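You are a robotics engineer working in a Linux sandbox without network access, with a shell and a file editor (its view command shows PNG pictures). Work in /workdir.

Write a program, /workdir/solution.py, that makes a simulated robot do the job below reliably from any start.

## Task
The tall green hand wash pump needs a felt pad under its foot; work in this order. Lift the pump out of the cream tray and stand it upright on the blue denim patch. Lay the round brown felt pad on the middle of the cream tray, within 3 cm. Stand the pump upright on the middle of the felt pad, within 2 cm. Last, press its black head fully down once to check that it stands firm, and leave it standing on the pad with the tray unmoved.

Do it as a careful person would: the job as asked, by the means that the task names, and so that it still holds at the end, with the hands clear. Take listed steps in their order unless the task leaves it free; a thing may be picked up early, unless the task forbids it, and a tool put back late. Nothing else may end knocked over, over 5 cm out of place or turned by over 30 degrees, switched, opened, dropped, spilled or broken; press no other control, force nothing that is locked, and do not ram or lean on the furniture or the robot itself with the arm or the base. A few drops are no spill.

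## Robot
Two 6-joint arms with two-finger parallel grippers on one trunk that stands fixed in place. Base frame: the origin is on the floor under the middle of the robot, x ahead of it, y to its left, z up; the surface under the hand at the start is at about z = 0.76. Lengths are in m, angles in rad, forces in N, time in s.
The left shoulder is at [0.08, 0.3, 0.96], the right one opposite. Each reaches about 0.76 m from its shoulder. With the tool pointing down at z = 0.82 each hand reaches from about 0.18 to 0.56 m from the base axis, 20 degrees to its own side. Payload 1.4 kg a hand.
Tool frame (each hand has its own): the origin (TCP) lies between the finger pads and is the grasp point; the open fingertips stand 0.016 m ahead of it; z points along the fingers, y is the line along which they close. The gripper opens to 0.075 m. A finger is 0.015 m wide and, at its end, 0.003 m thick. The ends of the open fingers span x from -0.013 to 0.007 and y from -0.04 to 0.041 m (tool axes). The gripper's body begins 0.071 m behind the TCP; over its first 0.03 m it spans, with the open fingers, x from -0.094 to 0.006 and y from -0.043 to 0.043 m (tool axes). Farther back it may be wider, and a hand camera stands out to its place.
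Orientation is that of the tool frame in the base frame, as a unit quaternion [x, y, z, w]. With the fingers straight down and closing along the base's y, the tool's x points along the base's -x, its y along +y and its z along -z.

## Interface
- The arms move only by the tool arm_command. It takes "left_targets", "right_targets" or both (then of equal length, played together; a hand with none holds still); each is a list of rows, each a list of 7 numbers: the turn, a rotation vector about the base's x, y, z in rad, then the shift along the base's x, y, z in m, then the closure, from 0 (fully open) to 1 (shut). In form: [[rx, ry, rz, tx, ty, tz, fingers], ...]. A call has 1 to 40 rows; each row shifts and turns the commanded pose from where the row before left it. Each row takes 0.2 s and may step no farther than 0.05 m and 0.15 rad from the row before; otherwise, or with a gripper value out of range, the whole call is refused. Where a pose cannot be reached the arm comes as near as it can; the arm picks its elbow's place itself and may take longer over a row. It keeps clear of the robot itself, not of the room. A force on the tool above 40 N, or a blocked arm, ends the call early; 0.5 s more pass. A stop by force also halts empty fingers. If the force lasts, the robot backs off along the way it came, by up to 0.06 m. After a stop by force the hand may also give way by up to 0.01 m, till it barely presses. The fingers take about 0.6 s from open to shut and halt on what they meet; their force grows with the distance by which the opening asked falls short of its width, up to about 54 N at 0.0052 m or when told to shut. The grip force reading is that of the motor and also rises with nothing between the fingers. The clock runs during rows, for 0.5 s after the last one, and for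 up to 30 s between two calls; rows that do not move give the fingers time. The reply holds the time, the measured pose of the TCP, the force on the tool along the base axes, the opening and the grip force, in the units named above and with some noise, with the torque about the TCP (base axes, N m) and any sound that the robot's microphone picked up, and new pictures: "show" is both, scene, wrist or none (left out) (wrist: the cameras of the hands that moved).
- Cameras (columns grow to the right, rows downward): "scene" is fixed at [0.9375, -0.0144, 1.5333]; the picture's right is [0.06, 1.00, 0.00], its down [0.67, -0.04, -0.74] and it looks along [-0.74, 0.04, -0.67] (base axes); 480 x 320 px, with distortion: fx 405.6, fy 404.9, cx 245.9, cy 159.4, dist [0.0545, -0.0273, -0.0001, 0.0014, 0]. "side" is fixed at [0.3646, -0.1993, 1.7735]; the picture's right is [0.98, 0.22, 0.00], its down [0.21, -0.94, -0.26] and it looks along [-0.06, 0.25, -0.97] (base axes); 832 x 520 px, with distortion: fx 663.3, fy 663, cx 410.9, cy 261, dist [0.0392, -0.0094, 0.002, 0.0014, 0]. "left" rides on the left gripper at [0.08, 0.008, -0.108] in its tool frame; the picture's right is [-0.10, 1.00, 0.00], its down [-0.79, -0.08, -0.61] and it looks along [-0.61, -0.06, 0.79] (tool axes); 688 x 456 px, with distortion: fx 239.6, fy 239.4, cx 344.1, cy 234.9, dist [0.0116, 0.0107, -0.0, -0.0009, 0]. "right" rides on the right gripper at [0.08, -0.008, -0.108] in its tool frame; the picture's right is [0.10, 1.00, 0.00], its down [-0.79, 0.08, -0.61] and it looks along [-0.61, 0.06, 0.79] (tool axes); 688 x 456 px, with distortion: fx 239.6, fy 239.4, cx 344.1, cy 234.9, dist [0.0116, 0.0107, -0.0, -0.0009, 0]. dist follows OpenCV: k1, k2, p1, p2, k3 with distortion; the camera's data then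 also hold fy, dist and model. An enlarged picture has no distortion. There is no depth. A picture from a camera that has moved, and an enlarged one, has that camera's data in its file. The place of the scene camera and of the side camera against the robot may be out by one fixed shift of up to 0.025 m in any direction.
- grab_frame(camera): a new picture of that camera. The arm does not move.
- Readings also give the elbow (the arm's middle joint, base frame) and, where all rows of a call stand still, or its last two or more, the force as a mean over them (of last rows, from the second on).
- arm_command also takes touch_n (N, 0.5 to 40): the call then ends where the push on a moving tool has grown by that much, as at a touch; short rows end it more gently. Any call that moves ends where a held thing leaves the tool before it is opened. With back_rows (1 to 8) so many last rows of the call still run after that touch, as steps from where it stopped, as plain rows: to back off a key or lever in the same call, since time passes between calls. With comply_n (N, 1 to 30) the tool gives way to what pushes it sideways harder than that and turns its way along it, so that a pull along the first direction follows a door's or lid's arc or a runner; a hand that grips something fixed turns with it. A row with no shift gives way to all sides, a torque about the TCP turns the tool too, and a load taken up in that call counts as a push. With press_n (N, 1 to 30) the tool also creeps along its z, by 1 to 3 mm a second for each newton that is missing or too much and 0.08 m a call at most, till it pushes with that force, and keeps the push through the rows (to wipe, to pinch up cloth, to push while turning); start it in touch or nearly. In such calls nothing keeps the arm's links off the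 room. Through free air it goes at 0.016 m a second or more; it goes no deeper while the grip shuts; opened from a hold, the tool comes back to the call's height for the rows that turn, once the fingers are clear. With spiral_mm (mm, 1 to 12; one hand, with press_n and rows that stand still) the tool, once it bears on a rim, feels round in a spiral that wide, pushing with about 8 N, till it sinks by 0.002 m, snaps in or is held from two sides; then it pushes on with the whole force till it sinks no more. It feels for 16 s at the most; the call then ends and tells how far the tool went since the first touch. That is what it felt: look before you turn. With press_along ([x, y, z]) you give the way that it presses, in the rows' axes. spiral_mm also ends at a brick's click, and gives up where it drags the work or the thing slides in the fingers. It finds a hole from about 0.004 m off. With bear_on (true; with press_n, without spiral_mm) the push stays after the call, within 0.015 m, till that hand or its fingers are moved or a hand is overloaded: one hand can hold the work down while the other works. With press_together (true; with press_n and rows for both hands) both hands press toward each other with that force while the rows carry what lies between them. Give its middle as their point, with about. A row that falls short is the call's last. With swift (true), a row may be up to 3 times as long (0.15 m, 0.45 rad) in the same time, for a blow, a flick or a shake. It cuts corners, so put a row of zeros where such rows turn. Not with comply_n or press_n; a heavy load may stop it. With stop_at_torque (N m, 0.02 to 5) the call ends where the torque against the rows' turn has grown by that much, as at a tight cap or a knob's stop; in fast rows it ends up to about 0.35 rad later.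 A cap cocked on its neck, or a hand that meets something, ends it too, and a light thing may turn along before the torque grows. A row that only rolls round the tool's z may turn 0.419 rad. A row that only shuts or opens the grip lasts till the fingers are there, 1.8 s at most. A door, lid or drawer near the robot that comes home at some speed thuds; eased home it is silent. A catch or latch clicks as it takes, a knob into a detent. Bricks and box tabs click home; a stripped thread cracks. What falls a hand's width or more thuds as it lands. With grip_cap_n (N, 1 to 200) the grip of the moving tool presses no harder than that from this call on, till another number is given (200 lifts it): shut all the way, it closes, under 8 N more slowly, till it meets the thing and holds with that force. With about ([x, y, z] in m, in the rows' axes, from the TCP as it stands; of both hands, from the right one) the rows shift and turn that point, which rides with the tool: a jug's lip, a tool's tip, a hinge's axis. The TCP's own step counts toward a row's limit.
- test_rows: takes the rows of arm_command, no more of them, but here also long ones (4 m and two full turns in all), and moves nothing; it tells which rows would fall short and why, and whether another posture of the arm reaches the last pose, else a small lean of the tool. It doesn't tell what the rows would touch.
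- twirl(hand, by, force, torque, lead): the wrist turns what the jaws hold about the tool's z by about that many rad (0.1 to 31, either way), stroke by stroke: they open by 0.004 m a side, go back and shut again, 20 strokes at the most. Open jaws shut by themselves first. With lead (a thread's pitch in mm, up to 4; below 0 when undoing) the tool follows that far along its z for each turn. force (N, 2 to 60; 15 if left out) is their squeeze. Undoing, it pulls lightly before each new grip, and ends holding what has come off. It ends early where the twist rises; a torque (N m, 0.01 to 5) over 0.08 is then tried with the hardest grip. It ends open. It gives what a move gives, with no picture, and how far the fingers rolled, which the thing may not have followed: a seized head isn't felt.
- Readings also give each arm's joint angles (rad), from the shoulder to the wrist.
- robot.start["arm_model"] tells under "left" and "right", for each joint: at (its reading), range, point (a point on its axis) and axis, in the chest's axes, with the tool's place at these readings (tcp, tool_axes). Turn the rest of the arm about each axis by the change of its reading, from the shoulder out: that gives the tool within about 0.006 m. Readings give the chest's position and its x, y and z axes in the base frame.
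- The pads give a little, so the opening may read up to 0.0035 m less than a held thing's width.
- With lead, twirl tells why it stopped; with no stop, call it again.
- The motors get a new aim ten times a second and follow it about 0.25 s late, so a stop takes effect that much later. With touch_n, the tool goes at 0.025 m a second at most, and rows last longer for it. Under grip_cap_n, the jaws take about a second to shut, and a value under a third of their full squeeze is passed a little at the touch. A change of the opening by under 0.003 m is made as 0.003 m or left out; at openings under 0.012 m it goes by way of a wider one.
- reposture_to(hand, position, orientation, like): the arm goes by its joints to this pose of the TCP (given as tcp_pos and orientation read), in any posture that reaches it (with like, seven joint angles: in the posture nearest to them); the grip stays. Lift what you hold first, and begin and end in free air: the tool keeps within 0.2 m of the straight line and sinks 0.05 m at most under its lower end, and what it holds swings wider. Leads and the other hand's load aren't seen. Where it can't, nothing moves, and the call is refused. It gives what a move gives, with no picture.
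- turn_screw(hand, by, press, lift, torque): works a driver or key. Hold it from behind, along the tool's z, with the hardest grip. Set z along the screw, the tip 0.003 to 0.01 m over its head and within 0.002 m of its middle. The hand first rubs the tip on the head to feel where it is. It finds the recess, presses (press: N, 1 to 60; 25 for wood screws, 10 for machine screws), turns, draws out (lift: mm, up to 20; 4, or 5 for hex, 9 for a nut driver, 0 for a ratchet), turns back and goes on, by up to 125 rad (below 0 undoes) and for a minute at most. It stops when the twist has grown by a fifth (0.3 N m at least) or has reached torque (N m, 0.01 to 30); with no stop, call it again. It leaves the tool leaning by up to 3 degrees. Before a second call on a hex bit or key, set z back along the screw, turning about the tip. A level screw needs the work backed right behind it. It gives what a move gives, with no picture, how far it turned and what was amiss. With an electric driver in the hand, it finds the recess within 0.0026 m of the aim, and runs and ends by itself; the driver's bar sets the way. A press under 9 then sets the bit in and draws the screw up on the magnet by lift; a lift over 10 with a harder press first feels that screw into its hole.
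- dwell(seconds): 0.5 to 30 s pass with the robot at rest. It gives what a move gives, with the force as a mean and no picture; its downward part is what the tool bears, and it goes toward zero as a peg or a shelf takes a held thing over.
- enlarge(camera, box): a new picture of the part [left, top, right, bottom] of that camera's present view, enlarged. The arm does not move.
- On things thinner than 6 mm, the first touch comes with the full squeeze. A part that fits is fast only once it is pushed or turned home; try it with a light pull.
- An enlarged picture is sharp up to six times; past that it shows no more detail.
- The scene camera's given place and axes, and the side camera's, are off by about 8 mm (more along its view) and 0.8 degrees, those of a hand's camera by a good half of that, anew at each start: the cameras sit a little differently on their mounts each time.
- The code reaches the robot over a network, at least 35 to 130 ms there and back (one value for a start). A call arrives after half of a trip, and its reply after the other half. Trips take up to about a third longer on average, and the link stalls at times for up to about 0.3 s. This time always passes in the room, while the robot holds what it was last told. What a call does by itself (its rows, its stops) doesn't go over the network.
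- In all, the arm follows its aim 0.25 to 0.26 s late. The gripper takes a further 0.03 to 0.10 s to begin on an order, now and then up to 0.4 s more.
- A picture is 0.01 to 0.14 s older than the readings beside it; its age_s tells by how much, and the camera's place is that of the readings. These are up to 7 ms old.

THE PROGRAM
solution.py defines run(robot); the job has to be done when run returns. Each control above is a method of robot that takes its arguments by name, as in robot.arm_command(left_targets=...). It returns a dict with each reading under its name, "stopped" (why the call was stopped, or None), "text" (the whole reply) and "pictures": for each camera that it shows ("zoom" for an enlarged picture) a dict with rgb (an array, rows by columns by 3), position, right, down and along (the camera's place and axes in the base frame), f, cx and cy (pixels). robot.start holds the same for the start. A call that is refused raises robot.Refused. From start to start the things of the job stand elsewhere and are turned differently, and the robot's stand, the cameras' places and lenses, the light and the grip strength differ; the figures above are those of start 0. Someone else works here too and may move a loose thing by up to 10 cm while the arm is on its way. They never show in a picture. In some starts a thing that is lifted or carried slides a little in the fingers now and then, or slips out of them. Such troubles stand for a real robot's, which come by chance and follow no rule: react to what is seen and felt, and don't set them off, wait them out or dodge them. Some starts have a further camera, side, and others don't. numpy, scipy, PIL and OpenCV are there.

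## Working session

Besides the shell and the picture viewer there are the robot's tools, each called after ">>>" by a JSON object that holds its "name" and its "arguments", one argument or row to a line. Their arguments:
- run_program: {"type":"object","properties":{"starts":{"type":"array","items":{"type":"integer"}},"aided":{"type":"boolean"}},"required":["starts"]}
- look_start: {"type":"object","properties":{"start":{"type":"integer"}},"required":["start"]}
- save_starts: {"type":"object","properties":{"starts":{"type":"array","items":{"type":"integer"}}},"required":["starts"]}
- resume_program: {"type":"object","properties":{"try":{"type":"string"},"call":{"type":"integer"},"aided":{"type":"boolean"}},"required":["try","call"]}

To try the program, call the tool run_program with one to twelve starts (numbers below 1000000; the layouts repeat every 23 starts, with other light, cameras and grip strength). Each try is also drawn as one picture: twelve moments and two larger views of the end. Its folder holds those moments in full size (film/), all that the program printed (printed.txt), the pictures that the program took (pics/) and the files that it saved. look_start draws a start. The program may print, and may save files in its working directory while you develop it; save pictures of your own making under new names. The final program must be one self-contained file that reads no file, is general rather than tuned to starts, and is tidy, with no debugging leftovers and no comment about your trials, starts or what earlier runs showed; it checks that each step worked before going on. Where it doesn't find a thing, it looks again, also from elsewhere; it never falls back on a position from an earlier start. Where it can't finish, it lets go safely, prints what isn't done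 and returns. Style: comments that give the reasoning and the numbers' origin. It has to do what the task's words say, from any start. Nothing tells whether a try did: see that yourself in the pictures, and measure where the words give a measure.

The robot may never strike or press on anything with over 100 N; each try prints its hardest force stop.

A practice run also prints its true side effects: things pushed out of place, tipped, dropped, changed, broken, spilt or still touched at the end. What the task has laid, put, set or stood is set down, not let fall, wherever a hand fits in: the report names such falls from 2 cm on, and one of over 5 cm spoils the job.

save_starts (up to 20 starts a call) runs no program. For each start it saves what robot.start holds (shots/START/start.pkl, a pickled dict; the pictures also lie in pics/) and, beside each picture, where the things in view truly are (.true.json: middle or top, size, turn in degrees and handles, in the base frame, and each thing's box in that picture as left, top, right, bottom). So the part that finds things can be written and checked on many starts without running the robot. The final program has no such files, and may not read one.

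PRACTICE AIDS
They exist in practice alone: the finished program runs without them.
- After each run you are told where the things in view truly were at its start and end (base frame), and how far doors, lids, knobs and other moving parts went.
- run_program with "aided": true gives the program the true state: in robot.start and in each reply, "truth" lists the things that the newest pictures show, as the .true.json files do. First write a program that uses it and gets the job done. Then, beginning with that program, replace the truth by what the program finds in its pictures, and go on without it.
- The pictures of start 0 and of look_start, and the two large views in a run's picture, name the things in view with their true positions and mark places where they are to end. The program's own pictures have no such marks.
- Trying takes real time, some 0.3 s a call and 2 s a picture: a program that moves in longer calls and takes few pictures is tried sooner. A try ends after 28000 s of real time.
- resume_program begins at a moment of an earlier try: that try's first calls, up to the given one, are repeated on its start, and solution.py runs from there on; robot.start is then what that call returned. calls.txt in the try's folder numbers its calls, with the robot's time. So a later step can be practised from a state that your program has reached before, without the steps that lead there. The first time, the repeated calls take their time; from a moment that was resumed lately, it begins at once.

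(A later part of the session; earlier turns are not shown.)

```bash
cd /workdir && for s in 2006 2002 2005; do echo == $s; sed -n '/== press_head/,$p' runs/020_start$s/trace.txt | grep -v PIC | cut -c1-170; done
```

```text
== 2006
== press_head
== touch_head
113 l grip 1.00 w 0.0 29.4 at [302.1 154.5 971.9]
     locate Pump 1.00/76 [488.7  52.6 768. ] tilt [ 0. -0.] moved [-0.1 -0.4  0. ] dtcp [-0.  -0.1 -0. ] [-0.  0. -0.]
115 l mv [112.4 -64.1  22.9] at [416.1  90.3 996.4] err [ 1.6 -0.1  1.6] [-0.1 -0.4  0. ] F [-3.7  1.5 -2.6] w 0.0
     locate Pump 1.00/68 [479.1  57.4 768. ] tilt [0. 0.] moved [ 7.2  1.  -0.1] dtcp [-0.6  0.4  4.2] [-0.3 -0.5 -0. ]
     locate Pump 1.00/76 [488.8  52.8 768. ] tilt [-0. -0.] moved [-0.  -0.2 -0. ] dtcp [0.  0.  0.1] [ 0. -0. -0.]
118 l mv [ 57.8 -29.9 -19.8] at [472.1  61.  981.7] err [-1.2  0.3  0.9] [-0.3 -0.1 -0.2] F [-6.7  3.6 -3.7] w 0.0
     locate Pump 1.00/47 [478.1  59.7 767.9] tilt [-0.  0.] moved [-1.   2.3 -0.1] dtcp [-1.   0.6  0.8] [0. 0. 0.]
     locate Pump 1.00/76 [488.8  52.7 768. ] tilt [-0.  0.] moved [ 0.  -0.3 -0. ] dtcp [0. 0. 0.] [ 0. -0.  0.]
121 l mv [ 1.2  1.4 -9.7] at [473.9  62.5 973.8] err [ 1.6 -0.5  1.1] [0.4 0.2 0.2] F [0.8 0.6 2.3] w 0.0
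     locate Pump 0.90/46 [477.2  60.2 767.9] tilt [-0.  0.] moved [-0.9  0.5 -0. ] dtcp [-0.6  0.3 -0.1] [ 0.   0.1 -0. ]
123 l mv [-1.9  0.7 -5.1] at [474.4  61.6 969.5] err [ 3.  -1.9  0.8] [-0.4 -0.2  0.1] F [ 4.2 -2.5  2.6] w 0.0
124 l mv [-3.   1.9 -4.8] at [474.1  63.  968.5] err [ 2.7 -0.5  3.8] [-0.5 -0.9  0. ] F [ 4.7 -2.9  3.2] w 0.0
125 l mv [-2.7  0.5 -1. ] at [469.9  62.5 967.1] err [-1.5 -1.  -0.4] [ 0.  -0.2 -0.1] F [ 3.5 -1.2  3.2] w 0.0
     fit Pump 1.00/51 [475.5  58.5 768.6] tilt [-0.8  0.5] moved [-1.7 -1.7  0.8]
   >> tip_depth -1.7469468045161751
127 l mv [ 1.5  1.  -1.4] at [470.8  64.4 964.3] err [-0.5  0.8 -1.4] [0.  0.3 0.1] F [-1.3  0.8  4.1] w 0.0
     fit Pump 1.00/53 [476.5  59.9 767.6] tilt [-0.8  0.6] moved [-0.7 -0.3 -0.3]
   >> tip_depth -0.002205973301416808
129 l mv [ 0.5 -0.8 -2.8] at [471.2  63.8 962.1] err [-0.1  0.3  0.5] [-0.  -0.1  0. ] F [-2.3  1.2  5.4] w 0.0
     fit Pump 1.00/53 [476.   60.3 767.6] tilt [-0.8  0.6] moved [-1.1  0.1 -0.2]
   >> tip_depth 2.3023228520907546
   !! heard click
131 l mv [ 0.1 -0.3 -2.3] at [472.1  63.2 959.9] err [ 0.8 -0.3  0.2] [-0.1  0.  -0. ] F [ 1.4 -1.1  8. ] w 0.0
     fit Pump 1.00/53 [476.   59.7 767.8] tilt [-0.5  0.5] moved [-1.2 -0.5 -0. ]
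   >> tip_depth 4.622224790800267
133 l mv [-0.8  0.3 -2.1] at [470.4  62.9 958.4] err [-0.9 -0.6  0.6] [-0.  -0.2 -0.1] F [-3.7  2.5  5.5] w 0.0
     fit Pump 1.00/53 [475.5  59.7 767.2] tilt [-0.7  0.6] moved [-1.7 -0.5 -0.7]
   >> tip_depth 5.496830857012858
135 l mv [ 0.9  0.6 -1.5] at [471.3  63.7 955.9] err [-0.1  0.2 -0.9] [0.1 0.1 0.2] F [-2.   0.5  9. ] w 0.0
     fit Pump 1.00/55 [475.3  60.3 766.8] tilt [-0.7  0.7] moved [-1.9  0.1 -1.1]
   >> tip_depth 7.578302793261049
137 l mv [ 0.1 -0.2 -2.5] at [471.2  64.2 953.1] err [-0.2  0.7 -0.4] [ 0.1  0.2 -0. ] F [-3.5  1.3 10.5] w 0.0
     fit Pump 1.00/55 [474.4  60.8 766.4] tilt [-0.6  0.7] moved [-2.8  0.6 -1.5]
   >> tip_depth 10.015698300596732
139 l mv [ 0.2 -0.7 -2.8] at [471.9  63.4 951.8] err [ 0.5 -0.1  1.5] [-0.1 -0.1 -0. ] F [-2.3  1.  13.8] w 0.0
     fit Pump 1.00/55 [474.3  60.6 766.3] tilt [-0.5  0.8] moved [-2.9  0.4 -1.6]
   >> tip_depth 11.23260952135799
141 l mv [-0.5  0.1 -1.3] at [473.5  64.4 951.3] err [2.1 0.9 0.8] [ 0.1 -0.4  0.2] F [-1.3  0.5 12.7] w 0.0
     fit Pump 1.00/53 [473.6  60.2 766.2] tilt [-0.1  1.2] moved [-3.6  0.  -1.7]
   >> tip_depth 11.570829721040205
143 l mv [-2.1 -0.9 -0.5] at [471.   64.  951.4] err [-0.4  0.5  0.6] [-0.  -0.3 -0.1] F [-0.6  0.9 15.2] w 0.0
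     fit Pump 0.96/54 [471.8  58.9 777.5] tilt [0.1 1.6] moved [-5.4 -1.3  9.6]
   >> tip_depth 22.73514670318419
145 l mv [ 0.4 -0.5 -0.5] at [471.1  62.2 950.4] err [-0.3 -1.4 -0.5] [ 0.3  0.2 -0. ] F [-0.8  1.1 17.8] w 0.0
     fit Pump 0.96/54 [472.2  58.8 776.7] tilt [-0.  1.] moved [-5.  -1.3  8.9]
   >> tip_depth 23.060252315213692
147 l mv [ 0.3  1.4 -1. ] at [472.8  64.5 948.2] err [ 1.4  1.  -1.1] [-0.2 -0.1  0.1] F [-0.2 -0.4 16. ] w 0.0
     fit Pump 0.96/54 [471.8  60.9 775.5] tilt [0.3 1.2] moved [-5.4  0.7  7.6]
   >> tip_depth 23.92249339074898
149 l mv [-1.4 -1.   3.5] at [469.5  62.6 951.9] err [-1.8 -0.9  0.1] [ 0.1  0.3 -0.1] F [ 0.3 -0.2 13. ] w 0.0
150 l mv [1.8 0.9 3.5] at [471.3  63.8 953. ] err [-0.1  0.3 -2.3] [ 0.1  0.4 -0.1] F [-4.   1.3 10. ] w 0.0
151 l mv [ 0.1 -0.3  3.5] at [472.6  63.5 957.6] err [ 1.2 -0.   1.1] [-0.2 -0.2  0.1] F [-1.7  0.5  8.4] w 0.0
152 l mv [-1.2  0.   3.5] at [472.1  63.6 963.7] err [0.7 0.  2.6] [-0.1 -0.2 -0. ] F [ 2.2 -2.3  5.3] w 0.0
153 l mv [-0.7 -0.   3.5] at [470.8  64.5 967.4] err [-0.5  1.   0.2] [-0.1  0.  -0. ] F [ 1.3 -1.   1.9] w 0.0
154 l mv [ 0.5 -1.   3.5] at [469.9  62.8 968.4] err [-1.5 -0.7 -2.5] [-0.   0.1 -0.3] F [-2.6  1.6  0.1] w 0.0
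155 l mv [1.5 0.7 3.5] at [469.2  65.6 969.1] err [-2.2  2.  -2.8] [0.5 0.8 0.2] F [-4.8  2.7 -0.9] w 0.0
156 l mv [ 2.2 -2.   3.5] at [468.6  63.4 971.4] err [-2.7 -0.1 -1.2] [ 0.3  0.5 -0.2] F [-4.9  2.6 -1. ] w 0.0
157 l mv [2.7 0.1 3.5] at [471.9  64.2 974.7] err [ 0.6  0.6 -0.2] [-0.1  0.   0.2] F [-7.1  4.2 -2.5] w 0.0
158 l mv [-0.6 -0.6 15. ] at [470.2  62.7 989.6] err [-1.1 -0.9 -0.1] [ 0.1  0.1 -0.2] F [-3.4  3.2 -1.9] w 0.0
== watch_tray
159 l mv [-169.2   90.1  -14. ] at [303.3 151.5 969.2] err [ 0.2 -0.  -0.8] [-0.1  0.4  0.4] F [ 2.7 -1.9  1.8] w 0.0
   >> Setback: the head didn't go fully down.
== free_hands
== free_left
160 l mv [ 0.   0.  15.8] at [303.5 151.6 985.4] err [0.2 0.1 0.4] [-0.1 -0.3 -0. ] F [ 0.6  0.5 -1.9] w 0.0
161 l grip 0.00 w 74.9 0.0 at [303.4 151.5 986.2]
== free_right
   >> Not done: press the pump's head fully down; leave the pump on the pad with the tray unmoved.
== 2002
== press_head
== touch_head
171 l grip 1.00 w 0.0 31.7 at [348.  146.9 986.7]
     locate Pump 0.97/74 [522.8  47.6 768. ] tilt [0. 0.] moved [0.5 0.9 0. ] dtcp [ 0.3  0.3 -0.3] [ 0.1 -0.1  0. ]
173 l mv [112.  -57.8   8.1] at [459.8  89.8 990.9] err [-0.2  0.6 -3.8] [ 0.1  0.5 -0.1] F [-8.4  4.4 -3.5] w 0.0
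     locate Pump 1.00/68 [522.7  58.  767.9] tilt [-0. -0.] moved [ 3.7 -0.  -0. ] dtcp [-0.5  0.1  2.3] [-0.2 -0.2 -0. ]
     locate Pump 0.96/73 [523.5  48.5 768. ] tilt [0. 0.] moved [1.1 1.9 0. ] dtcp [ 0.2  0.3 -0.2] [ 0.1 -0.1  0. ]
176 l mv [ 57.5 -28.8 -12.5] at [517.7  62.1 982.6] err [0.9 1.  1.9] [ 0.1 -0.3  0.2] F [-0.2  0.6  1. ] w 0.0
     locate Pump 1.00/53 [521.8  59.3 767.9] tilt [-0. -0.] moved [-1.   1.3  0. ] dtcp [-0.4  0.1 -0.3] [-0.   0.1  0.1]
     locate Pump 0.93/71 [524.   49.3 768. ] tilt [0. 0.] moved [1.7 2.6 0. ] dtcp [ 0.2  0.2 -0.2] [ 0.1 -0.1  0. ]
179 l mv [-1.5  0.2 -9.6] at [515.9  62.1 968.5] err [ 0.1 -0.2 -4.2] [ 0.2  0.3 -0.2] F [ 2.4 -1.6  0.2] w 0.0
180 l mv [-0.1  0.2  4.2] at [515.9  62.5 970.7] err [ 0.   0.2 -2.1] [ 0.1  0.2 -0.1] F [ 1.5 -0.7 -0.9] w 0.0
     locate Pump 0.98/55 [522.1  58.6 768. ] tilt [-0. -0.] moved [ 0.3 -0.7  0.1] dtcp [-0.3  0.2 -0.8] [0.1 0.1 0. ]
182 l mv [ 0.5 -1.  -1.1] at [516.4  61.8 970.3] err [0.3 0.1 1.4] [-0.   0.   0.1] F [ 4.4 -1.6  1.3] w 0.0
183 l mv [-0.3 -0.1 -5.4] at [518.6  60.7 967.4] err [ 2.4 -1.   2.6] [-0.4 -0.5  0. ] F [ 6.9 -2.9  2.9] w 0.0
184 l mv [-2.4  1.  -1. ] at [514.9  62.6 966.1] err [-1.2  0.9 -0.3] [0.1 0.1 0.3] F [ 4.4 -1.5  2.1] w 0.0
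     fit Pump 1.00/56 [521.5  58.3 768. ] tilt [-0.4  0.4] moved [-0.6 -0.3 -0. ]
   >> tip_depth -1.3536552628432008
186 l mv [ 1.2 -0.9 -1.3] at [515.1  62.5 965.2] err [-1.   0.8  0.4] [0.2 0.1 0.2] F [-2.9  2.   1. ] w 0.0
     fit Pump 1.00/56 [521.   58.1 767.1] tilt [-0.2  0.4] moved [-1.1 -0.5 -0.9]
   >> tip_depth -1.276350554071104
188 l mv [ 1.  -0.8 -0.9] at [515.   62.4 963. ] err [-1.2  0.7 -1.3] [ 0.2  0.3 -0.1] F [-1.3  1.4  3.1] w 0.0
     fit Pump 1.00/57 [520.5  58.4 767.2] tilt [-0.5  0.4] moved [-1.6 -0.2 -0.8]
   >> tip_depth 1.0321938101868766
190 l mv [ 1.2 -0.7 -2.2] at [515.7  62.2 960.6] err [-0.5  0.5 -0.2] [-0.1  0.1 -0. ] F [-5.5  3.2  2.4] w 0.0
     fit Pump 1.00/57 [520.9  58.4 766.8] tilt [-0.4  0.4] moved [-1.2 -0.1 -1.2]
   >> tip_depth 3.0317577590422973
192 l mv [ 0.5 -0.5 -2.4] at [515.7  61.7 957.8] err [-0.5 -0.  -0.4] [0.  0.1 0. ] F [-1.4  1.1  6. ] w 0.0
     fit Pump 1.00/58 [520.8  58.1 766.3] tilt [-0.5  0.5] moved [-1.3 -0.5 -1.7]
   >> tip_depth 5.355675776886171
   !! heard click
194 l mv [ 0.5  0.  -2.8] at [516.5  61.7 955.4] err [ 0.3 -0.   0.4] [-0.  -0.1  0. ] F [-1.7  0.6  8.9] w 0.0
     fit Pump 0.97/56 [520.2  58.4 765.6] tilt [-0.1  0.3] moved [-1.9 -0.2 -2.4]
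   >> tip_depth 7.107815090731745
196 l mv [-0.3  0.  -2.4] at [516.1  61.4 952.4] err [ 0.  -0.3 -0.6] [ 0.1 -0.1  0. ] F [ 0.5  0.  11.1] w 0.0
     fit Pump 0.98/57 [519.9  58.1 765.6] tilt [-0.1  0.3] moved [-2.2 -0.5 -2.4]
   >> tip_depth 10.033808930006243
198 l mv [-0.   0.3 -3. ] at [517.2  61.7 950.7] err [ 1.  -0.   1.3] [-0.2 -0.2  0.1] F [ 0.9 -0.2 12.7] w 0.0
     fit Pump 1.00/58 [520.4  58.9 765.5] tilt [0.1 0.3] moved [-1.7  0.3 -2.6]
   >> tip_depth 11.552622916908506
200 l mv [-1.   0.  -1.7] at [515.4  62.2 950. ] err [-0.7  0.5  1. ] [ 0.1 -0.  -0.1] F [ 1.2 -0.9 13.1] w 0.0
     fit Pump 1.00/58 [519.2  58.9 765. ] tilt [-0.2  0.4] moved [-2.9  0.3 -3. ]
   >> tip_depth 11.764644077804393
202 l mv [ 0.7 -0.5 -0.7] at [515.8  62.  949.2] err [-0.3  0.3 -0.2] [0.1 0.4 0. ] F [-2.8  2.8 12.1] w 0.0
     fit Pump 0.94/58 [518.7  59.2 775.6] tilt [0.  0.4] moved [-3.4  0.6  7.6]
   >> tip_depth 23.296232701018216
204 l mv [ 0.3 -0.3 -0.9] at [516.4  61.3 948.7] err [ 0.3 -0.4  0.3] [ 0.  -0.3  0.1] F [ 0.   0.2 15.9] w 0.0
     fit Pump 0.95/58 [518.3  58.6 775.4] tilt [0.3 0.3] moved [-3.8 -0.   7.4]
   >> tip_depth 23.52308370276926
206 l mv [-0.3  0.4 -0.5] at [515.1  61.8 948.2] err [-1.   0.1  0.1] [-0.1 -0.1 -0. ] F [ 2.  -0.5 16.7] w 0.0
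     fit Pump 0.93/57 [518.   59.  774.9] tilt [0.1 0.3] moved [-4.1  0.4  6.9]
   >> tip_depth 23.456737208932598
208 l mv [ 1.  -0.1  3.5] at [516.3  62.1 949.3] err [ 0.1  0.4 -2.4] [ 0.3  0.7 -0.1] F [-2.2  1.4 11.3] w 0.0
209 l mv [-0.1 -0.4  3.5] at [517.4  61.4 952.5] err [ 1.3 -0.3 -0.3] [ 0.  -0.3  0. ] F [-1.8  0.6  9.5] w 0.0
210 l mv [-1.3  0.3  3.5] at [516.2  62.1 959. ] err [0.  0.4 3. ] [-0.2 -0.3  0.1] F [0.3 0.7 6.2] w 0.0
211 l mv [-0.  -0.4  3.5] at [517.1  61.2 962. ] err [ 1.  -0.5 -0.5] [-0.1 -0.4  0. ] F [-1.1  0.3  2.7] w 0.0
212 l mv [-1.   0.5  3.5] at [517.6  61.1 966.5] err [ 1.4 -0.6  1. ] [-0.  -0.2  0. ] F [-5.4  2.8 -2.1] w 0.0
213 l mv [-1.4  0.6  3.5] at [516.7  61.3 969.2] err [ 0.5 -0.4 -0.8] [-0.1  0.2 -0. ] F [ 7.9 -3.8  0.9] w 0.0
214 l mv [-0.5  0.4  3.5] at [515.   62.5 968.8] err [-1.1  0.8 -3.9] [ 0.2  0.3 -0.1] F [ 1.6 -1.8 -1.3] w 0.0
215 l mv [ 1.1 -0.8  3.5] at [514.8  62.1 972.6] err [-1.4  0.4  0.3] [ 0. -0. -0.] F [-2.5  1.7 -1.3] w 0.0
216 l mv [ 1.4 -0.4 17.3] at [515.4  62.4 994. ] err [-0.8  0.7  4.2] [-0.1 -0.4  0.1] F [-8.7  5.1 -4.5] w 0.0
== watch_tray
217 l mv [-167.4   84.1  -22.4] at [346.2 143.2 966.8] err [-2.8 -2.9 -3.2] [ 0.3  1.  -0.4] F [ 2.8 -1.1  1.5] w 0.0
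== check_end
     locate Pump 0.99/75 [526.1  49.4 768.1] tilt [0. 0.] moved [3.8 2.7 0.1] dtcp [ 0.2  0.1 -0.3] [ 0.  -0.1 -0. ]
== find
     locate Pump 1.00/53 [520.9  56.6 768. ] tilt [-0. -0.] moved [-1.2 -1.9 -0. ] dtcp [-0.1  0.2  0.2] [ 0. -0.  0.]
     locate Tray 0.90/86 [524.5  51.1 760.2] tilt [-0.1 -0.1] moved [-1.1 -1.1  0. ] dtcp [-0.1  0.1  0.1] [0. 0. 0.]
   >> Finished.
== 2005
== press_head
== touch_head
124 l grip 1.00 w 0.0 21.6 at [322.4 153.6 973.5]
     locate Pump 1.00/76 [471.3  61.  768. ] tilt [-0. -0.] moved [-0.3 -0.1 -0. ] dtcp [-0.1 -0.   0.1] [-0.  0.  0.]
126 l mv [112.1 -62.6  21.2] at [435.5  89.4 996.5] err [ 0.9 -1.6  1.8] [-0.5 -0.2 -0.2] F [-3.4  1.6 -1.8] w 0.0
     locate Pump 0.99/67 [496.9  55.  767.8] tilt [ 0. -0.] moved [ 4.1 -3.5 -0. ] dtcp [ 0.3 -0.2  2.7] [-0.2 -0.4  0. ]
     locate Pump 1.00/76 [471.2  61.1 768. ] tilt [-0.  0.] moved [-0.5  0.  -0. ] dtcp [-0.1  0.   0.1] [0. 0. 0.]
129 l mv [ 55.2 -30.8 -18.5] at [490.   58.2 981.1] err [-1.  -0.1  0.4] [-0.2 -0.2  0.4] F [-4.   2.6 -2. ] w 0.0
     locate Pump 0.96/47 [495.3  54.2 767.8] tilt [ 0. -0.] moved [-1.6 -0.9 -0. ] dtcp [-0.1  0.2  0.1] [0.  0.  0.1]
     locate Pump 1.00/76 [471.   61.1 768. ] tilt [-0.  0.] moved [-0.7  0.  -0. ] dtcp [-0.1 -0.   0.1] [-0.  0.  0.]
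132 l mv [-0.5 -1.  -8.5] at [489.6  57.  972.1] err [ 0.2 -0.5 -0.6] [ 0.2  0.2 -0.1] F [ 0.5 -0.7  2.2] w 0.0
     locate Pump 0.98/53 [493.7  53.7 767.8] tilt [-0. -0.] moved [-1.6 -0.5  0. ] dtcp [-0.7  0.2 -0.2] [-0.1  0.2 -0.2]
134 l mv [-1.1 -0.1 -3.2] at [490.9  56.7 969.3] err [ 3.1 -0.3  0.7] [-0.2 -0.2  0.2] F [ 7.1 -4.   3.2] w 0.0
135 l mv [-3.1  0.3 -4.7] at [489.4  56.6 968.7] err [ 1.5 -0.4  4.1] [-0.2 -0.8 -0.1] F [ 4.  -1.1  2.1] w 0.0
136 l mv [-1.5  0.4 -1. ] at [488.1  57.5 966.8] err [ 0.2  0.4 -0.9] [ 0.2  0.  -0.1] F [ 2.2 -1.1  2.2] w 0.0
     fit Pump 0.96/52 [493.8  53.4 768. ] tilt [-0.6  0.2] moved [ 0.1 -0.3  0.2]
   >> tip_depth -1.9856104257669482
138 l mv [-0.2 -0.4 -1.9] at [487.9  57.8 965.6] err [0.  0.8 0.8] [-0.1 -0.3  0. ] F [ 3.3 -1.8  4.5] w 0.0
     fit Pump 0.95/52 [493.4  52.8 767.9] tilt [-0.5  0.5] moved [-0.2 -0.8  0. ]
   >> tip_depth -1.0393242415461523
140 l mv [-0.  -0.8 -1.2] at [487.8  57.3 963.1] err [-0.1  0.3 -1.3] [0.2 0.3 0. ] F [-0.6  1.4  5. ] w 0.0
     fit Pump 0.93/51 [493.3  53.1 767.4] tilt [-0.5  0.6] moved [-0.4 -0.6 -0.4]
   >> tip_depth 1.0749354557189061
142 l mv [ 0.1 -0.3 -2.5] at [488.5  57.1 961. ] err [0.6 0.1 0.4] [ 0.1 -0.1 -0.1] F [-1.1  0.6  6.4] w 0.0
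     fit Pump 0.96/54 [493.2  53.1 767.4] tilt [-0.5  0.5] moved [-0.5 -0.6 -0.4]
   >> tip_depth 3.1731403886066376
   !! heard click
144 l mv [-0.6 -0.1 -2.1] at [489.1  55.8 958.6] err [ 1.2 -1.2 -0.3] [-0.3 -0.2 -0.1] F [ 1.5 -0.5 10.4] w 0.0
     fit Pump 0.95/52 [492.8  53.5 768. ] tilt [-0.4  0.2] moved [-0.9 -0.2  0.2]
   >> tip_depth 6.081917995910624
146 l mv [-1.2  1.2 -2.4] at [487.9  56.5 957.6] err [ 0.1 -0.5  1.3] [-0.1 -0.2  0. ] F [ 2.6  0.5 10.5] w 0.0
     fit Pump 0.91/50 [491.4  53.7 767.6] tilt [-0.2  0.1] moved [-2.3  0.1 -0.3]
   >> tip_depth 6.689668037458491
148 l mv [-0.1  0.5 -1.1] at [487.4  57.3 956.1] err [-0.4  0.3 -0.4] [0.3 0.  0.1] F [ 1.6 -0.6 10.1] w 0.0
     fit Pump 0.88/49 [492.5  53.9 767. ] tilt [-0.6  0.4] moved [-1.2  0.2 -0.8]
   >> tip_depth 7.709507365047608
150 l mv [ 0.4 -0.3 -1.5] at [487.6  57.4 953.5] err [-0.2  0.4 -1. ] [-0.1  0.   0.1] F [-2.3  1.6 11. ] w 0.0
     fit Pump 0.98/55 [491.2  54.4 766.6] tilt [-0.3  0.4] moved [-2.5  0.7 -1.2]
   >> tip_depth 9.771021452495448
152 l mv [ 0.2 -0.4 -2.5] at [488.5  56.4 952.9] err [ 0.7 -0.6  1.9] [-0.1 -0.1 -0. ] F [-1.4  0.  15. ] w 0.0
     fit Pump 1.00/56 [491.8  54.3 766.4] tilt [-0.4  0.2] moved [-1.9  0.6 -1.4]
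   >> tip_depth 10.284390576871722
154 l mv [-0.7  0.6 -0.7] at [488.1  58.  952.5] err [0.3 0.9 0.3] [ 0.1 -0.1 -0.1] F [ 1.3  0.2 15.2] w 0.0
     fit Pump 0.98/54 [490.6  55.3 766.3] tilt [-0.   0.3] moved [-3.1  1.6 -1.5]
   >> tip_depth 10.434190238056557
156 l mv [-0.3 -0.9  3.5] at [486.   57.4 955.3] err [-1.8  0.4 -0.7] [-0.1  0.5  0.2] F [-1.8  2.3  8.9] w 0.0
157 l mv [ 1.8 -0.4  3.5] at [488.8  56.1 958. ] err [ 0.9 -0.9 -0.8] [ 0.1 -0.   0. ] F [-1.8  2.2  7.8] w 0.0
158 l mv [-0.9  0.9  3.5] at [488.1  56.1 962. ] err [ 0.2 -0.9  0.5] [-0.   0.1  0.1] F [ 1.  -0.6  5. ] w 0.0
159 l mv [-0.2  0.9  3.5] at [490.2  57.7 966.4] err [2.4 0.7 0.9] [-0.3 -0.4  0.3] F [ 0.7 -1.4  2.6] w 0.0
160 l mv [-2.4 -0.7  3.5] at [485.6  57.6 969.8] err [-2.2  0.6 -0.1] [ 0.3  0.4 -0.2] F [ 2.3 -1.7  0.2] w 0.0
161 l mv [ 2.2 -0.6  3.5] at [484.5  58.1 971.7] err [-3.4  1.1 -1.6] [0.3 0.7 0. ] F [-3.6  2.3 -2.1] w 0.0
162 l mv [ 3.4 -1.1 18. ] at [487.5  58.4 987.9] err [-0.4  1.4 -1.8] [0.2 0.2 0. ] F [-4.2  1.3 -1.4] w 0.0
== watch_tray
163 l mv [-165.9   93.7  -15. ] at [322.7 151.2 969.3] err [ 0.6 -0.9 -0.7] [ 0.1  0.2 -0.4] F [ 1.6 -0.9  1.3] w 0.0
== check_end
     locate Pump 1.00/76 [471.   59.8 768. ] tilt [ 0. -0.] moved [-0.7 -1.3  0. ] dtcp [-0.1 -0.1 -0.1] [-0.  0. -0.]
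== find
     locate Pump 1.00/56 [492.   56.3 767.7] tilt [-0. -0.] moved [-1.7  2.6 -0.1] dtcp [-0.1  0.   0.3] [ 0. -0.  0.]
     locate Tray 0.93/89 [494.4  52.  760.2] tilt [-0.  -0.1] moved [-1.9 -1.7  0. ] dtcp [-0.2  0.1  0.2] [ 0.  0. -0.]
   >> Finished.
```

```bash
cd /workdir && python3 - <<'P'
import cv2, numpy as np
ims=[cv2.imread(f'runs/020_start2006/v{n}l.jpg')[250:800,400:1000] for n in (142,144)]
cv2.imwrite('/tmp/a.png',np.hstack(ims))
P
cat dev/rep.py | head -50
```

```text
"""offline replay helpers for runs with the hook's log.pkl"""
import pickle,sys,glob,os
for f in ('a_core','b_arm','c_vision'): exec(compile(open(f'/workdir/src/{f}.py').read(),f,'exec'),globals())
np.set_printoptions(precision=1,suppress=True,linewidth=200)
def load(d): return pickle.load(open(d+'/log.pkl','rb'))
def mkview(D,rec):
    a=Arm.__new__(Arm);vars(a).update(copy.deepcopy(rec['arm']));a.chain=Chain(D['start'],a.side)
    pic=dict(rec['pic']);pic['rgb']=cv2.imdecode(pic['rgb'],1);return View(a,pic)
def rec(D,n): return [r for r in D['views'] if r['n']==n][-1]
def draw(view, things, sc=2):
    im = np.clip(view.rgb - 12, 0, 255).astype(np.uint8)[..., ::-1].copy()
    im = cv2.resize(im, None, fx=sc, fy=sc, interpolation=cv2.INTER_CUBIC)
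    T = lambda a: tuple(np.clip((a + .5) * sc - .5, -99, 9999).round().astype(int).tolist())
    for t in things:
        _, px, n, cues = t.outline(view); o, w = view.edges(px, n, cues, 2); sh = t.visible(view, px)
        for a, oo, ww, s in zip(px, o, w, sh):
            if s: cv2.circle(im, T(a), 1, (255, 0, 0) if ww > 0 and abs(oo) < 1.2 else (0, 0, 255), -1)
    return im
def montage(ims,cols,name='/workdir/dev/m.png'):
    H=max(i.shape[0] for i in ims);W=max(i.shape[1] for i in ims);rows=(len(ims)+cols-1)//cols
    M=np.zeros((rows*H,cols*W,3),np.uint8)
    for k,i in enumerate(ims): M[k//cols*H:k//cols*H+i.shape[0],k%cols*W:k%cols*W+i.shape[1]]=i
    cv2.imwrite(name,M)
```

View /tmp/a.png

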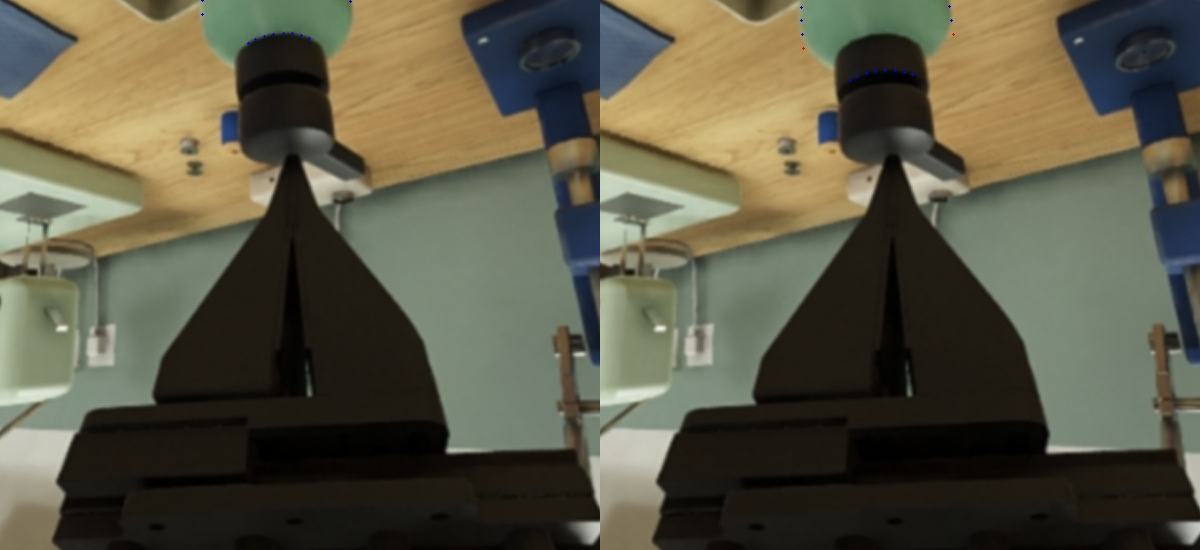

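```bash
cd /workdir && sed -n 30,110p runs/020_start2008/trace.txt | cut -c1-170; echo; sed -n 144,175p runs/020_start2001/trace.txt | cut -c1-170
```

```text
     locate Pump 0.89/68 [480.2  57.6 764.1] tilt [0. 0.] moved [ 1.7 -2.4  0. ] dtcp [-0.1 -0.  -0.2] [ 0.   0.1 -0.1]
13 r mv [ 43.1  35.  -27.6] at [438.7  21.6 869.9] err [ 0.5 -0.4  0.7] [ 0.1 -0.2 -0.3] F [-3.7 -1.8  0.7] w 74.9
14 PIC right 
     locate Pump 0.89/68 [479.7  58.2 764.1] tilt [0. 0.] moved [-0.4  0.6  0. ] dtcp [-0.1 -0.1 -0.1] [ 0.   0.1 -0.1]
15 r mv [41.1 36.8 -0.6] at [481.   57.6 870.5] err [ 1.2 -0.7  1.3] [ 0.1 -0.1  0. ] F [-4.2 -3.   0.5] w 74.9
16 PIC right 
     locate Pump 0.92/58 [478.3  57.9 764.1] tilt [0. 0.] moved [-1.4 -0.3  0. ] dtcp [-1.1 -0.9 -0.6] [-0.3  0.2  0.1]
17 r mv [-1.5  1.3 -0.7] at [479.   59.1 869.3] err [0.6 1.2 0.2] [ 0.1 -0.1  0.1] F [-0.3  0.1  1.1] w 74.9
18 r grip 1.00 w 45.5 35.8 at [477.8  58.8 867.5]
19 PIC right 
   >> collar_shift -1.0000000000000078
== watch_tray
20 PIC left 
     locate HeldPump 1.00/44 [485.   53.3 764. ] tilt [0.2 0.2] moved [-0.7  1.1 -0.1] dtcp [ 0. -0.  0.] [-0. -0. -0.]
   >> spy [485.   53.3 764. ]
== carry
   !! STOPPED stopped in row 8 (right hand): the held thing left the tool; the commanded pose is now the measured one
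   >> Setback: the right arm was stopped: stopped in row 8 (right hand): the held thing left the tool; the commanded pose is now the measured one.
== free_hands
== free_left
22 l mv [ 0.   0.  16.2] at [308.5 154.9 982.7] err [-1.8  1.3 -2.3] [0.2 0.3 0. ] F [ 0.3 -0.4 -2.4] w 74.9
23 l grip 0.00 w 74.9 0.1 at [308.5 154.8 982.8]
== free_right
== let_go
24 r grip 0.32 w 50.8 0.1 at [484.3  62.4 924.3]
25 r grip 0.32 w 50.8 0.2 at [484.3  62.5 924.3]
26 r grip 0.25 w 55.6 0.1 at [484.1  62.7 924.4]
27 r grip 0.00 w 74.5 0.1 at [484.3  62.6 924.4]
28 r mv [-41.8 -35.7   5. ] at [440.1  25.9 922.2] err [-2.4 -0.9 -7.1] [-0.5  0.4  0.1] F [ 2.6  2.5 -0.6] w 74.5
29 r mv [-39.4 -34.8  32.1] at [402.9  -8.9 954.3] err [ 2.3 -0.  -0. ] [ 0.1  0.1 -0. ] F [ 2.5  3.5 -0.2] w 74.5
== pump_to_denim
== grasp_pump
== find
30 PIC right 
     locate Pump 0.87/48 [470.9  52.3 764.1] tilt [-0. -0.] moved [-17.7 -12.4  -0. ] dtcp [0.8 0.7 1.4] [ 0.1 -0.1 -0. ]
31 r mv [-16.3 -11.1 -56.6] at [386.4 -19.4 901.3] err [-1.  -0.2  2.2] [ 0.1 -0.   0.1] F [ 0.3 -0.1  2.2] w 74.5
32 PIC right 
     locate Pump 0.83/63 [468.   54.  764.1] tilt [-0.  0.] moved [-2.9  1.7  0. ] dtcp [-0.1  0.2 -0. ] [0.1 0.  0. ]
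33 r mv [ 40.2  37.1 -32.2] at [426.2  18.6 871.5] err [-0.3  0.7  2.4] [ 0.  -0.2 -0.1] F [-1.7 -2.2  1. ] w 74.5
34 PIC right 
     locate Pump 0.89/68 [467.2  53.6 764.1] tilt [-0.  0.] moved [-0.8 -0.4  0. ] dtcp [ 0.2 -0.1 -0.7] [ 0.   0.1 -0.1]
35 r mv [40.8 35.1 -1.6] at [467.7  53.  868.3] err [ 0.5 -0.6 -0.8] [ 0.3 -0.2  0.2] F [-3.  -1.4 -0.6] w 74.5
36 PIC right 
     locate Pump 0.86/55 [467.7  52.1 764.1] tilt [-0. -0.] moved [ 0.5 -1.5 -0. ] dtcp [-0.7 -0.5 -0.4] [-0.2  0.2  0. ]
37 r mv [ 0.7 -0.3  1.2] at [468.3  51.5 868.7] err [ 0.6 -0.6 -0.5] [-0.3  0.2 -0.3] F [-1.4 -1.2 -0.6] w 74.5
38 r grip 1.00 w 45.5 36.7 at [468.8  51.8 869.3]
39 PIC right 
   >> collar_shift -1.5000000000000082
== watch_tray
40 PIC left 
     locate HeldPump 0.86/38 [473.8  47.2 764.1] tilt [0.3 0.3] moved [-0.6 -0.3 -0.1] dtcp [ 0. -0.  0.] [-0. -0.  0.]
   >> spy [473.8  47.2 764.1]
== carry
   !! STOPPED stopped in row 9 (right hand): the held thing left the tool; the commanded pose is now the measured one
   >> Setback: the right arm was stopped: stopped in row 9 (right hand): the held thing left the tool; the commanded pose is now the measured one.
== free_hands
== free_left
42 l mv [0.  0.  2.2] at [308.6 154.5 984. ] err [ 0.1 -0.3 -1. ] [-0.  -0.1  0. ] F [-0.8 -0.6 -1.1] w 74.9
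43 l grip 0.00 w 74.9 0.2 at [308.6 154.4 984.1]
== free_right
== let_go
44 r grip 0.32 w 51.1 0.1 at [473.5  56.3 929.5]
45 r grip 0.32 w 51.1 0.0 at [473.6  56.3 929.5]
46 r grip 0.25 w 56.0 0.0 at [473.6  56.3 929.5]
47 r grip 0.00 w 74.9 0.0 at [473.6  56.3 929.5]
48 r mv [-41.7 -35.9   5. ] at [431.4  19.9 926.8] err [-0.4 -0.5 -7.7] [-0.4  0.5  0.1] F [ 2.8  3.2 -0.3] w 74.9
49 r mv [-41.2 -35.4  32.7] at [391.5 -15.8 960.4] err [ 1.3 -0.2  0.9] [-0.3 -0.3 -0.5] F [2.9 2.5 0.5] w 74.9
== pump_to_denim
== grasp_pump
== find
50 PIC right 
     locate Pump 0.91/52 [469.   53.5 764.1] tilt [-0. -0.] moved [-8.4 -5.5 -0. ] dtcp [0.7 0.5 1.4] [ 0.1 -0.1 -0. ]
51 r mv [ -6.4  -3.2 -62.7] at [383.6 -18.  901.6] err [-2.2  0.5  2.5] [0.5 0.1 0.3] F [ 0.8 -0.7  1.4] w 74.9
52 PIC right 
     locate Pump 0.83/63 [467.6  51.7 764.1] tilt [-0.  0.] moved [-1.4 -1.9  0. ] dtcp [0.  0.  0.1] [ 0.1 -0.  -0. ]
53 r mv [ 42.3  33.6 -32.6] at [426.1  16.3 869.1] err [ 0.1  0.5 -0.1] [ 0.3 -0.  -0.1] F [-3.7 -2.7  1.3] w 74.9
54 PIC right 
     locate Pump 0.83/63 [467.4  51.7 764.2] tilt [-0.  0.] moved [-0.1  0.   0. ] dtcp [ 0.   0.1 -0.6] [ 0.1  0.1 -0. ]
55 r mv [41.4 35.3  0.7] at [468.4  50.8 870. ] err [ 1.  -0.9  0.8] [-0.2 -0.3  0.1] F [-4.8 -3.9  1.3] w 74.9
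56 PIC right 
     locate Pump 0.86/54 [466.7  51.3 764.2] tilt [-0. -0.] moved [-0.7 -0.4  0. ] dtcp [-0.4 -0.5 -0.6] [-0.3  0.1  0. ]

   !! STOPPED stopped in row 6 (left hand): the held thing left the tool; the commanded pose is now the measured one
   >> Setback: the left arm was stopped: stopped in row 6 (left hand): the held thing left the tool; the commanded pose is now the measured one.
== free_hands
== free_left
85 l mv [ 0.  0. 60.] at [433.8 216.8 883. ] err [-1.8  0.6 -1.7] [ 0.   0.2 -0. ] F [ 0.9  0.9 -2.9] w 0.0
86 l grip 0.00 w 75.0 0.0 at [434.  217.  884.8]
== free_right
== lay_pad
87 l mv [-111.6   62.5   85.2] at [323.3 279.5 969.1] err [ 1.  -0.  -0.9] [-0.   0.1  0.4] F [ 2.9 -1.5  1. ] w 75.0
== find
88 PIC left 
     locate Pad 1.00/32 [450.4 265.  760. ] tilt [ 0. -0.] moved [ 8.4 -5.2 -0. ] dtcp [ 2.  -0.2  2.3] [-0.  -0.5 -0. ]
     locate Tray 0.89/92 [441.3  57.7 760.1] tilt [-0. -0.] moved [-2.7 -0.   0.1] dtcp [-1.9  0.4 -1.4] [0.1 0.5 0. ]
== pad_grip
   >> pad_grip [25.  0.]
89 l grip 0.41 w 45.0 0.1 at [319.7 279.9 967. ]
90 l mv [ 113.4  -12.7 -121.3] at [433.7 268.3 849.6] err [0.6 1.1 3.8] [ 0.1 -0.4  0. ] F [-3.9 -0.6  1.2] w 45.0
91 PIC left 
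     locate Pad 1.00/32 [441.3 262.6 760. ] tilt [ 0. -0.] moved [ 4.1 -4.2 -0. ] dtcp [ 0.6 -0.1  2.3] [-0.  -0.3 -0.1]
92 l mv [  3.   -5.2 -58.2] at [438.3 263.7 792.8] err [ 1.   0.7 -1. ] [-0.1  0.5  0.1] F [-1.6  0.5  1.8] w 45.0
93 PIC left 
     locate Pad 1.00/32 [441.9 260.6 760. ] tilt [0. 0.] moved [ 0.6 -2.   0. ] dtcp [ 0.1 -0.2 -0.7] [-0.   0.1 -0.1]
94 l mv [ -0.5  -2.5 -10.3] at [438.3 260.4 782.8] err [ 0.4 -0.7  1. ] [-0.1 -0.4 -0.1] F [ 0.1 -0.2  3.8] w 45.0
95 l mv [ 0.  0. -2.] at [438.3 260.5 782.7] err [0.  0.1 1.9] [0. 0. 0.] F [-1.1  1.5  5.1] w 45.0
96 l mv [0. 0. 0.] at [438.2 260.4 782.5] err [-0.1 -0.  -0.2] [ 0.3 -0.1  0.1] F [-0.9  0.6  4.9] w 45.0
97 l mv [0. 0. 0.] at [438.2 260.5 782.4] err [-0.   0.  -0.1] [ 0. -0.  0.] F [ 0.  -0.3  5.8] w 45.0
98 l mv [0. 0. 0.] at [438.3 260.2 782.5] err [ 0.1 -0.3  0.1] [ 0.   0.1 -0.1] F [-3.8  1.1  3.7] w 45.0
99 l mv [0. 0. 1.] at [437.8 260.3 782.9] err [-0.5  0.1 -0.6] [0.  0.1 0. ] F [-2.4  0.7  1.1] w 45.0
100 l grip 1.00 w 25.3 10.7 at [438.2 260.1 783. ]
101 l mv [-0.3  0.9 39.7] at [438.  261.2 817.4] err [ 0.1  0.2 -5.4] [-0.1  0.6 -0. ] F [-0.7 -0.5 -2.2] w 25.3
102 l mv [-0.1 -0.2  5.4] at [438.5 260.7 824.4] err [ 0.6 -0.3  1.6] [ 0.  -0.4 -0.2] F [ 3.9 -0.7 -0.7] w 25.3
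103 l mv [   4.2 -207.1   -1.6] at [443.   53.3 825.8] err [ 0.3 -0.3  3.1] [-0.1 -0.5  0.2] F [-2.4  2.5  0. ] w 25.3
```

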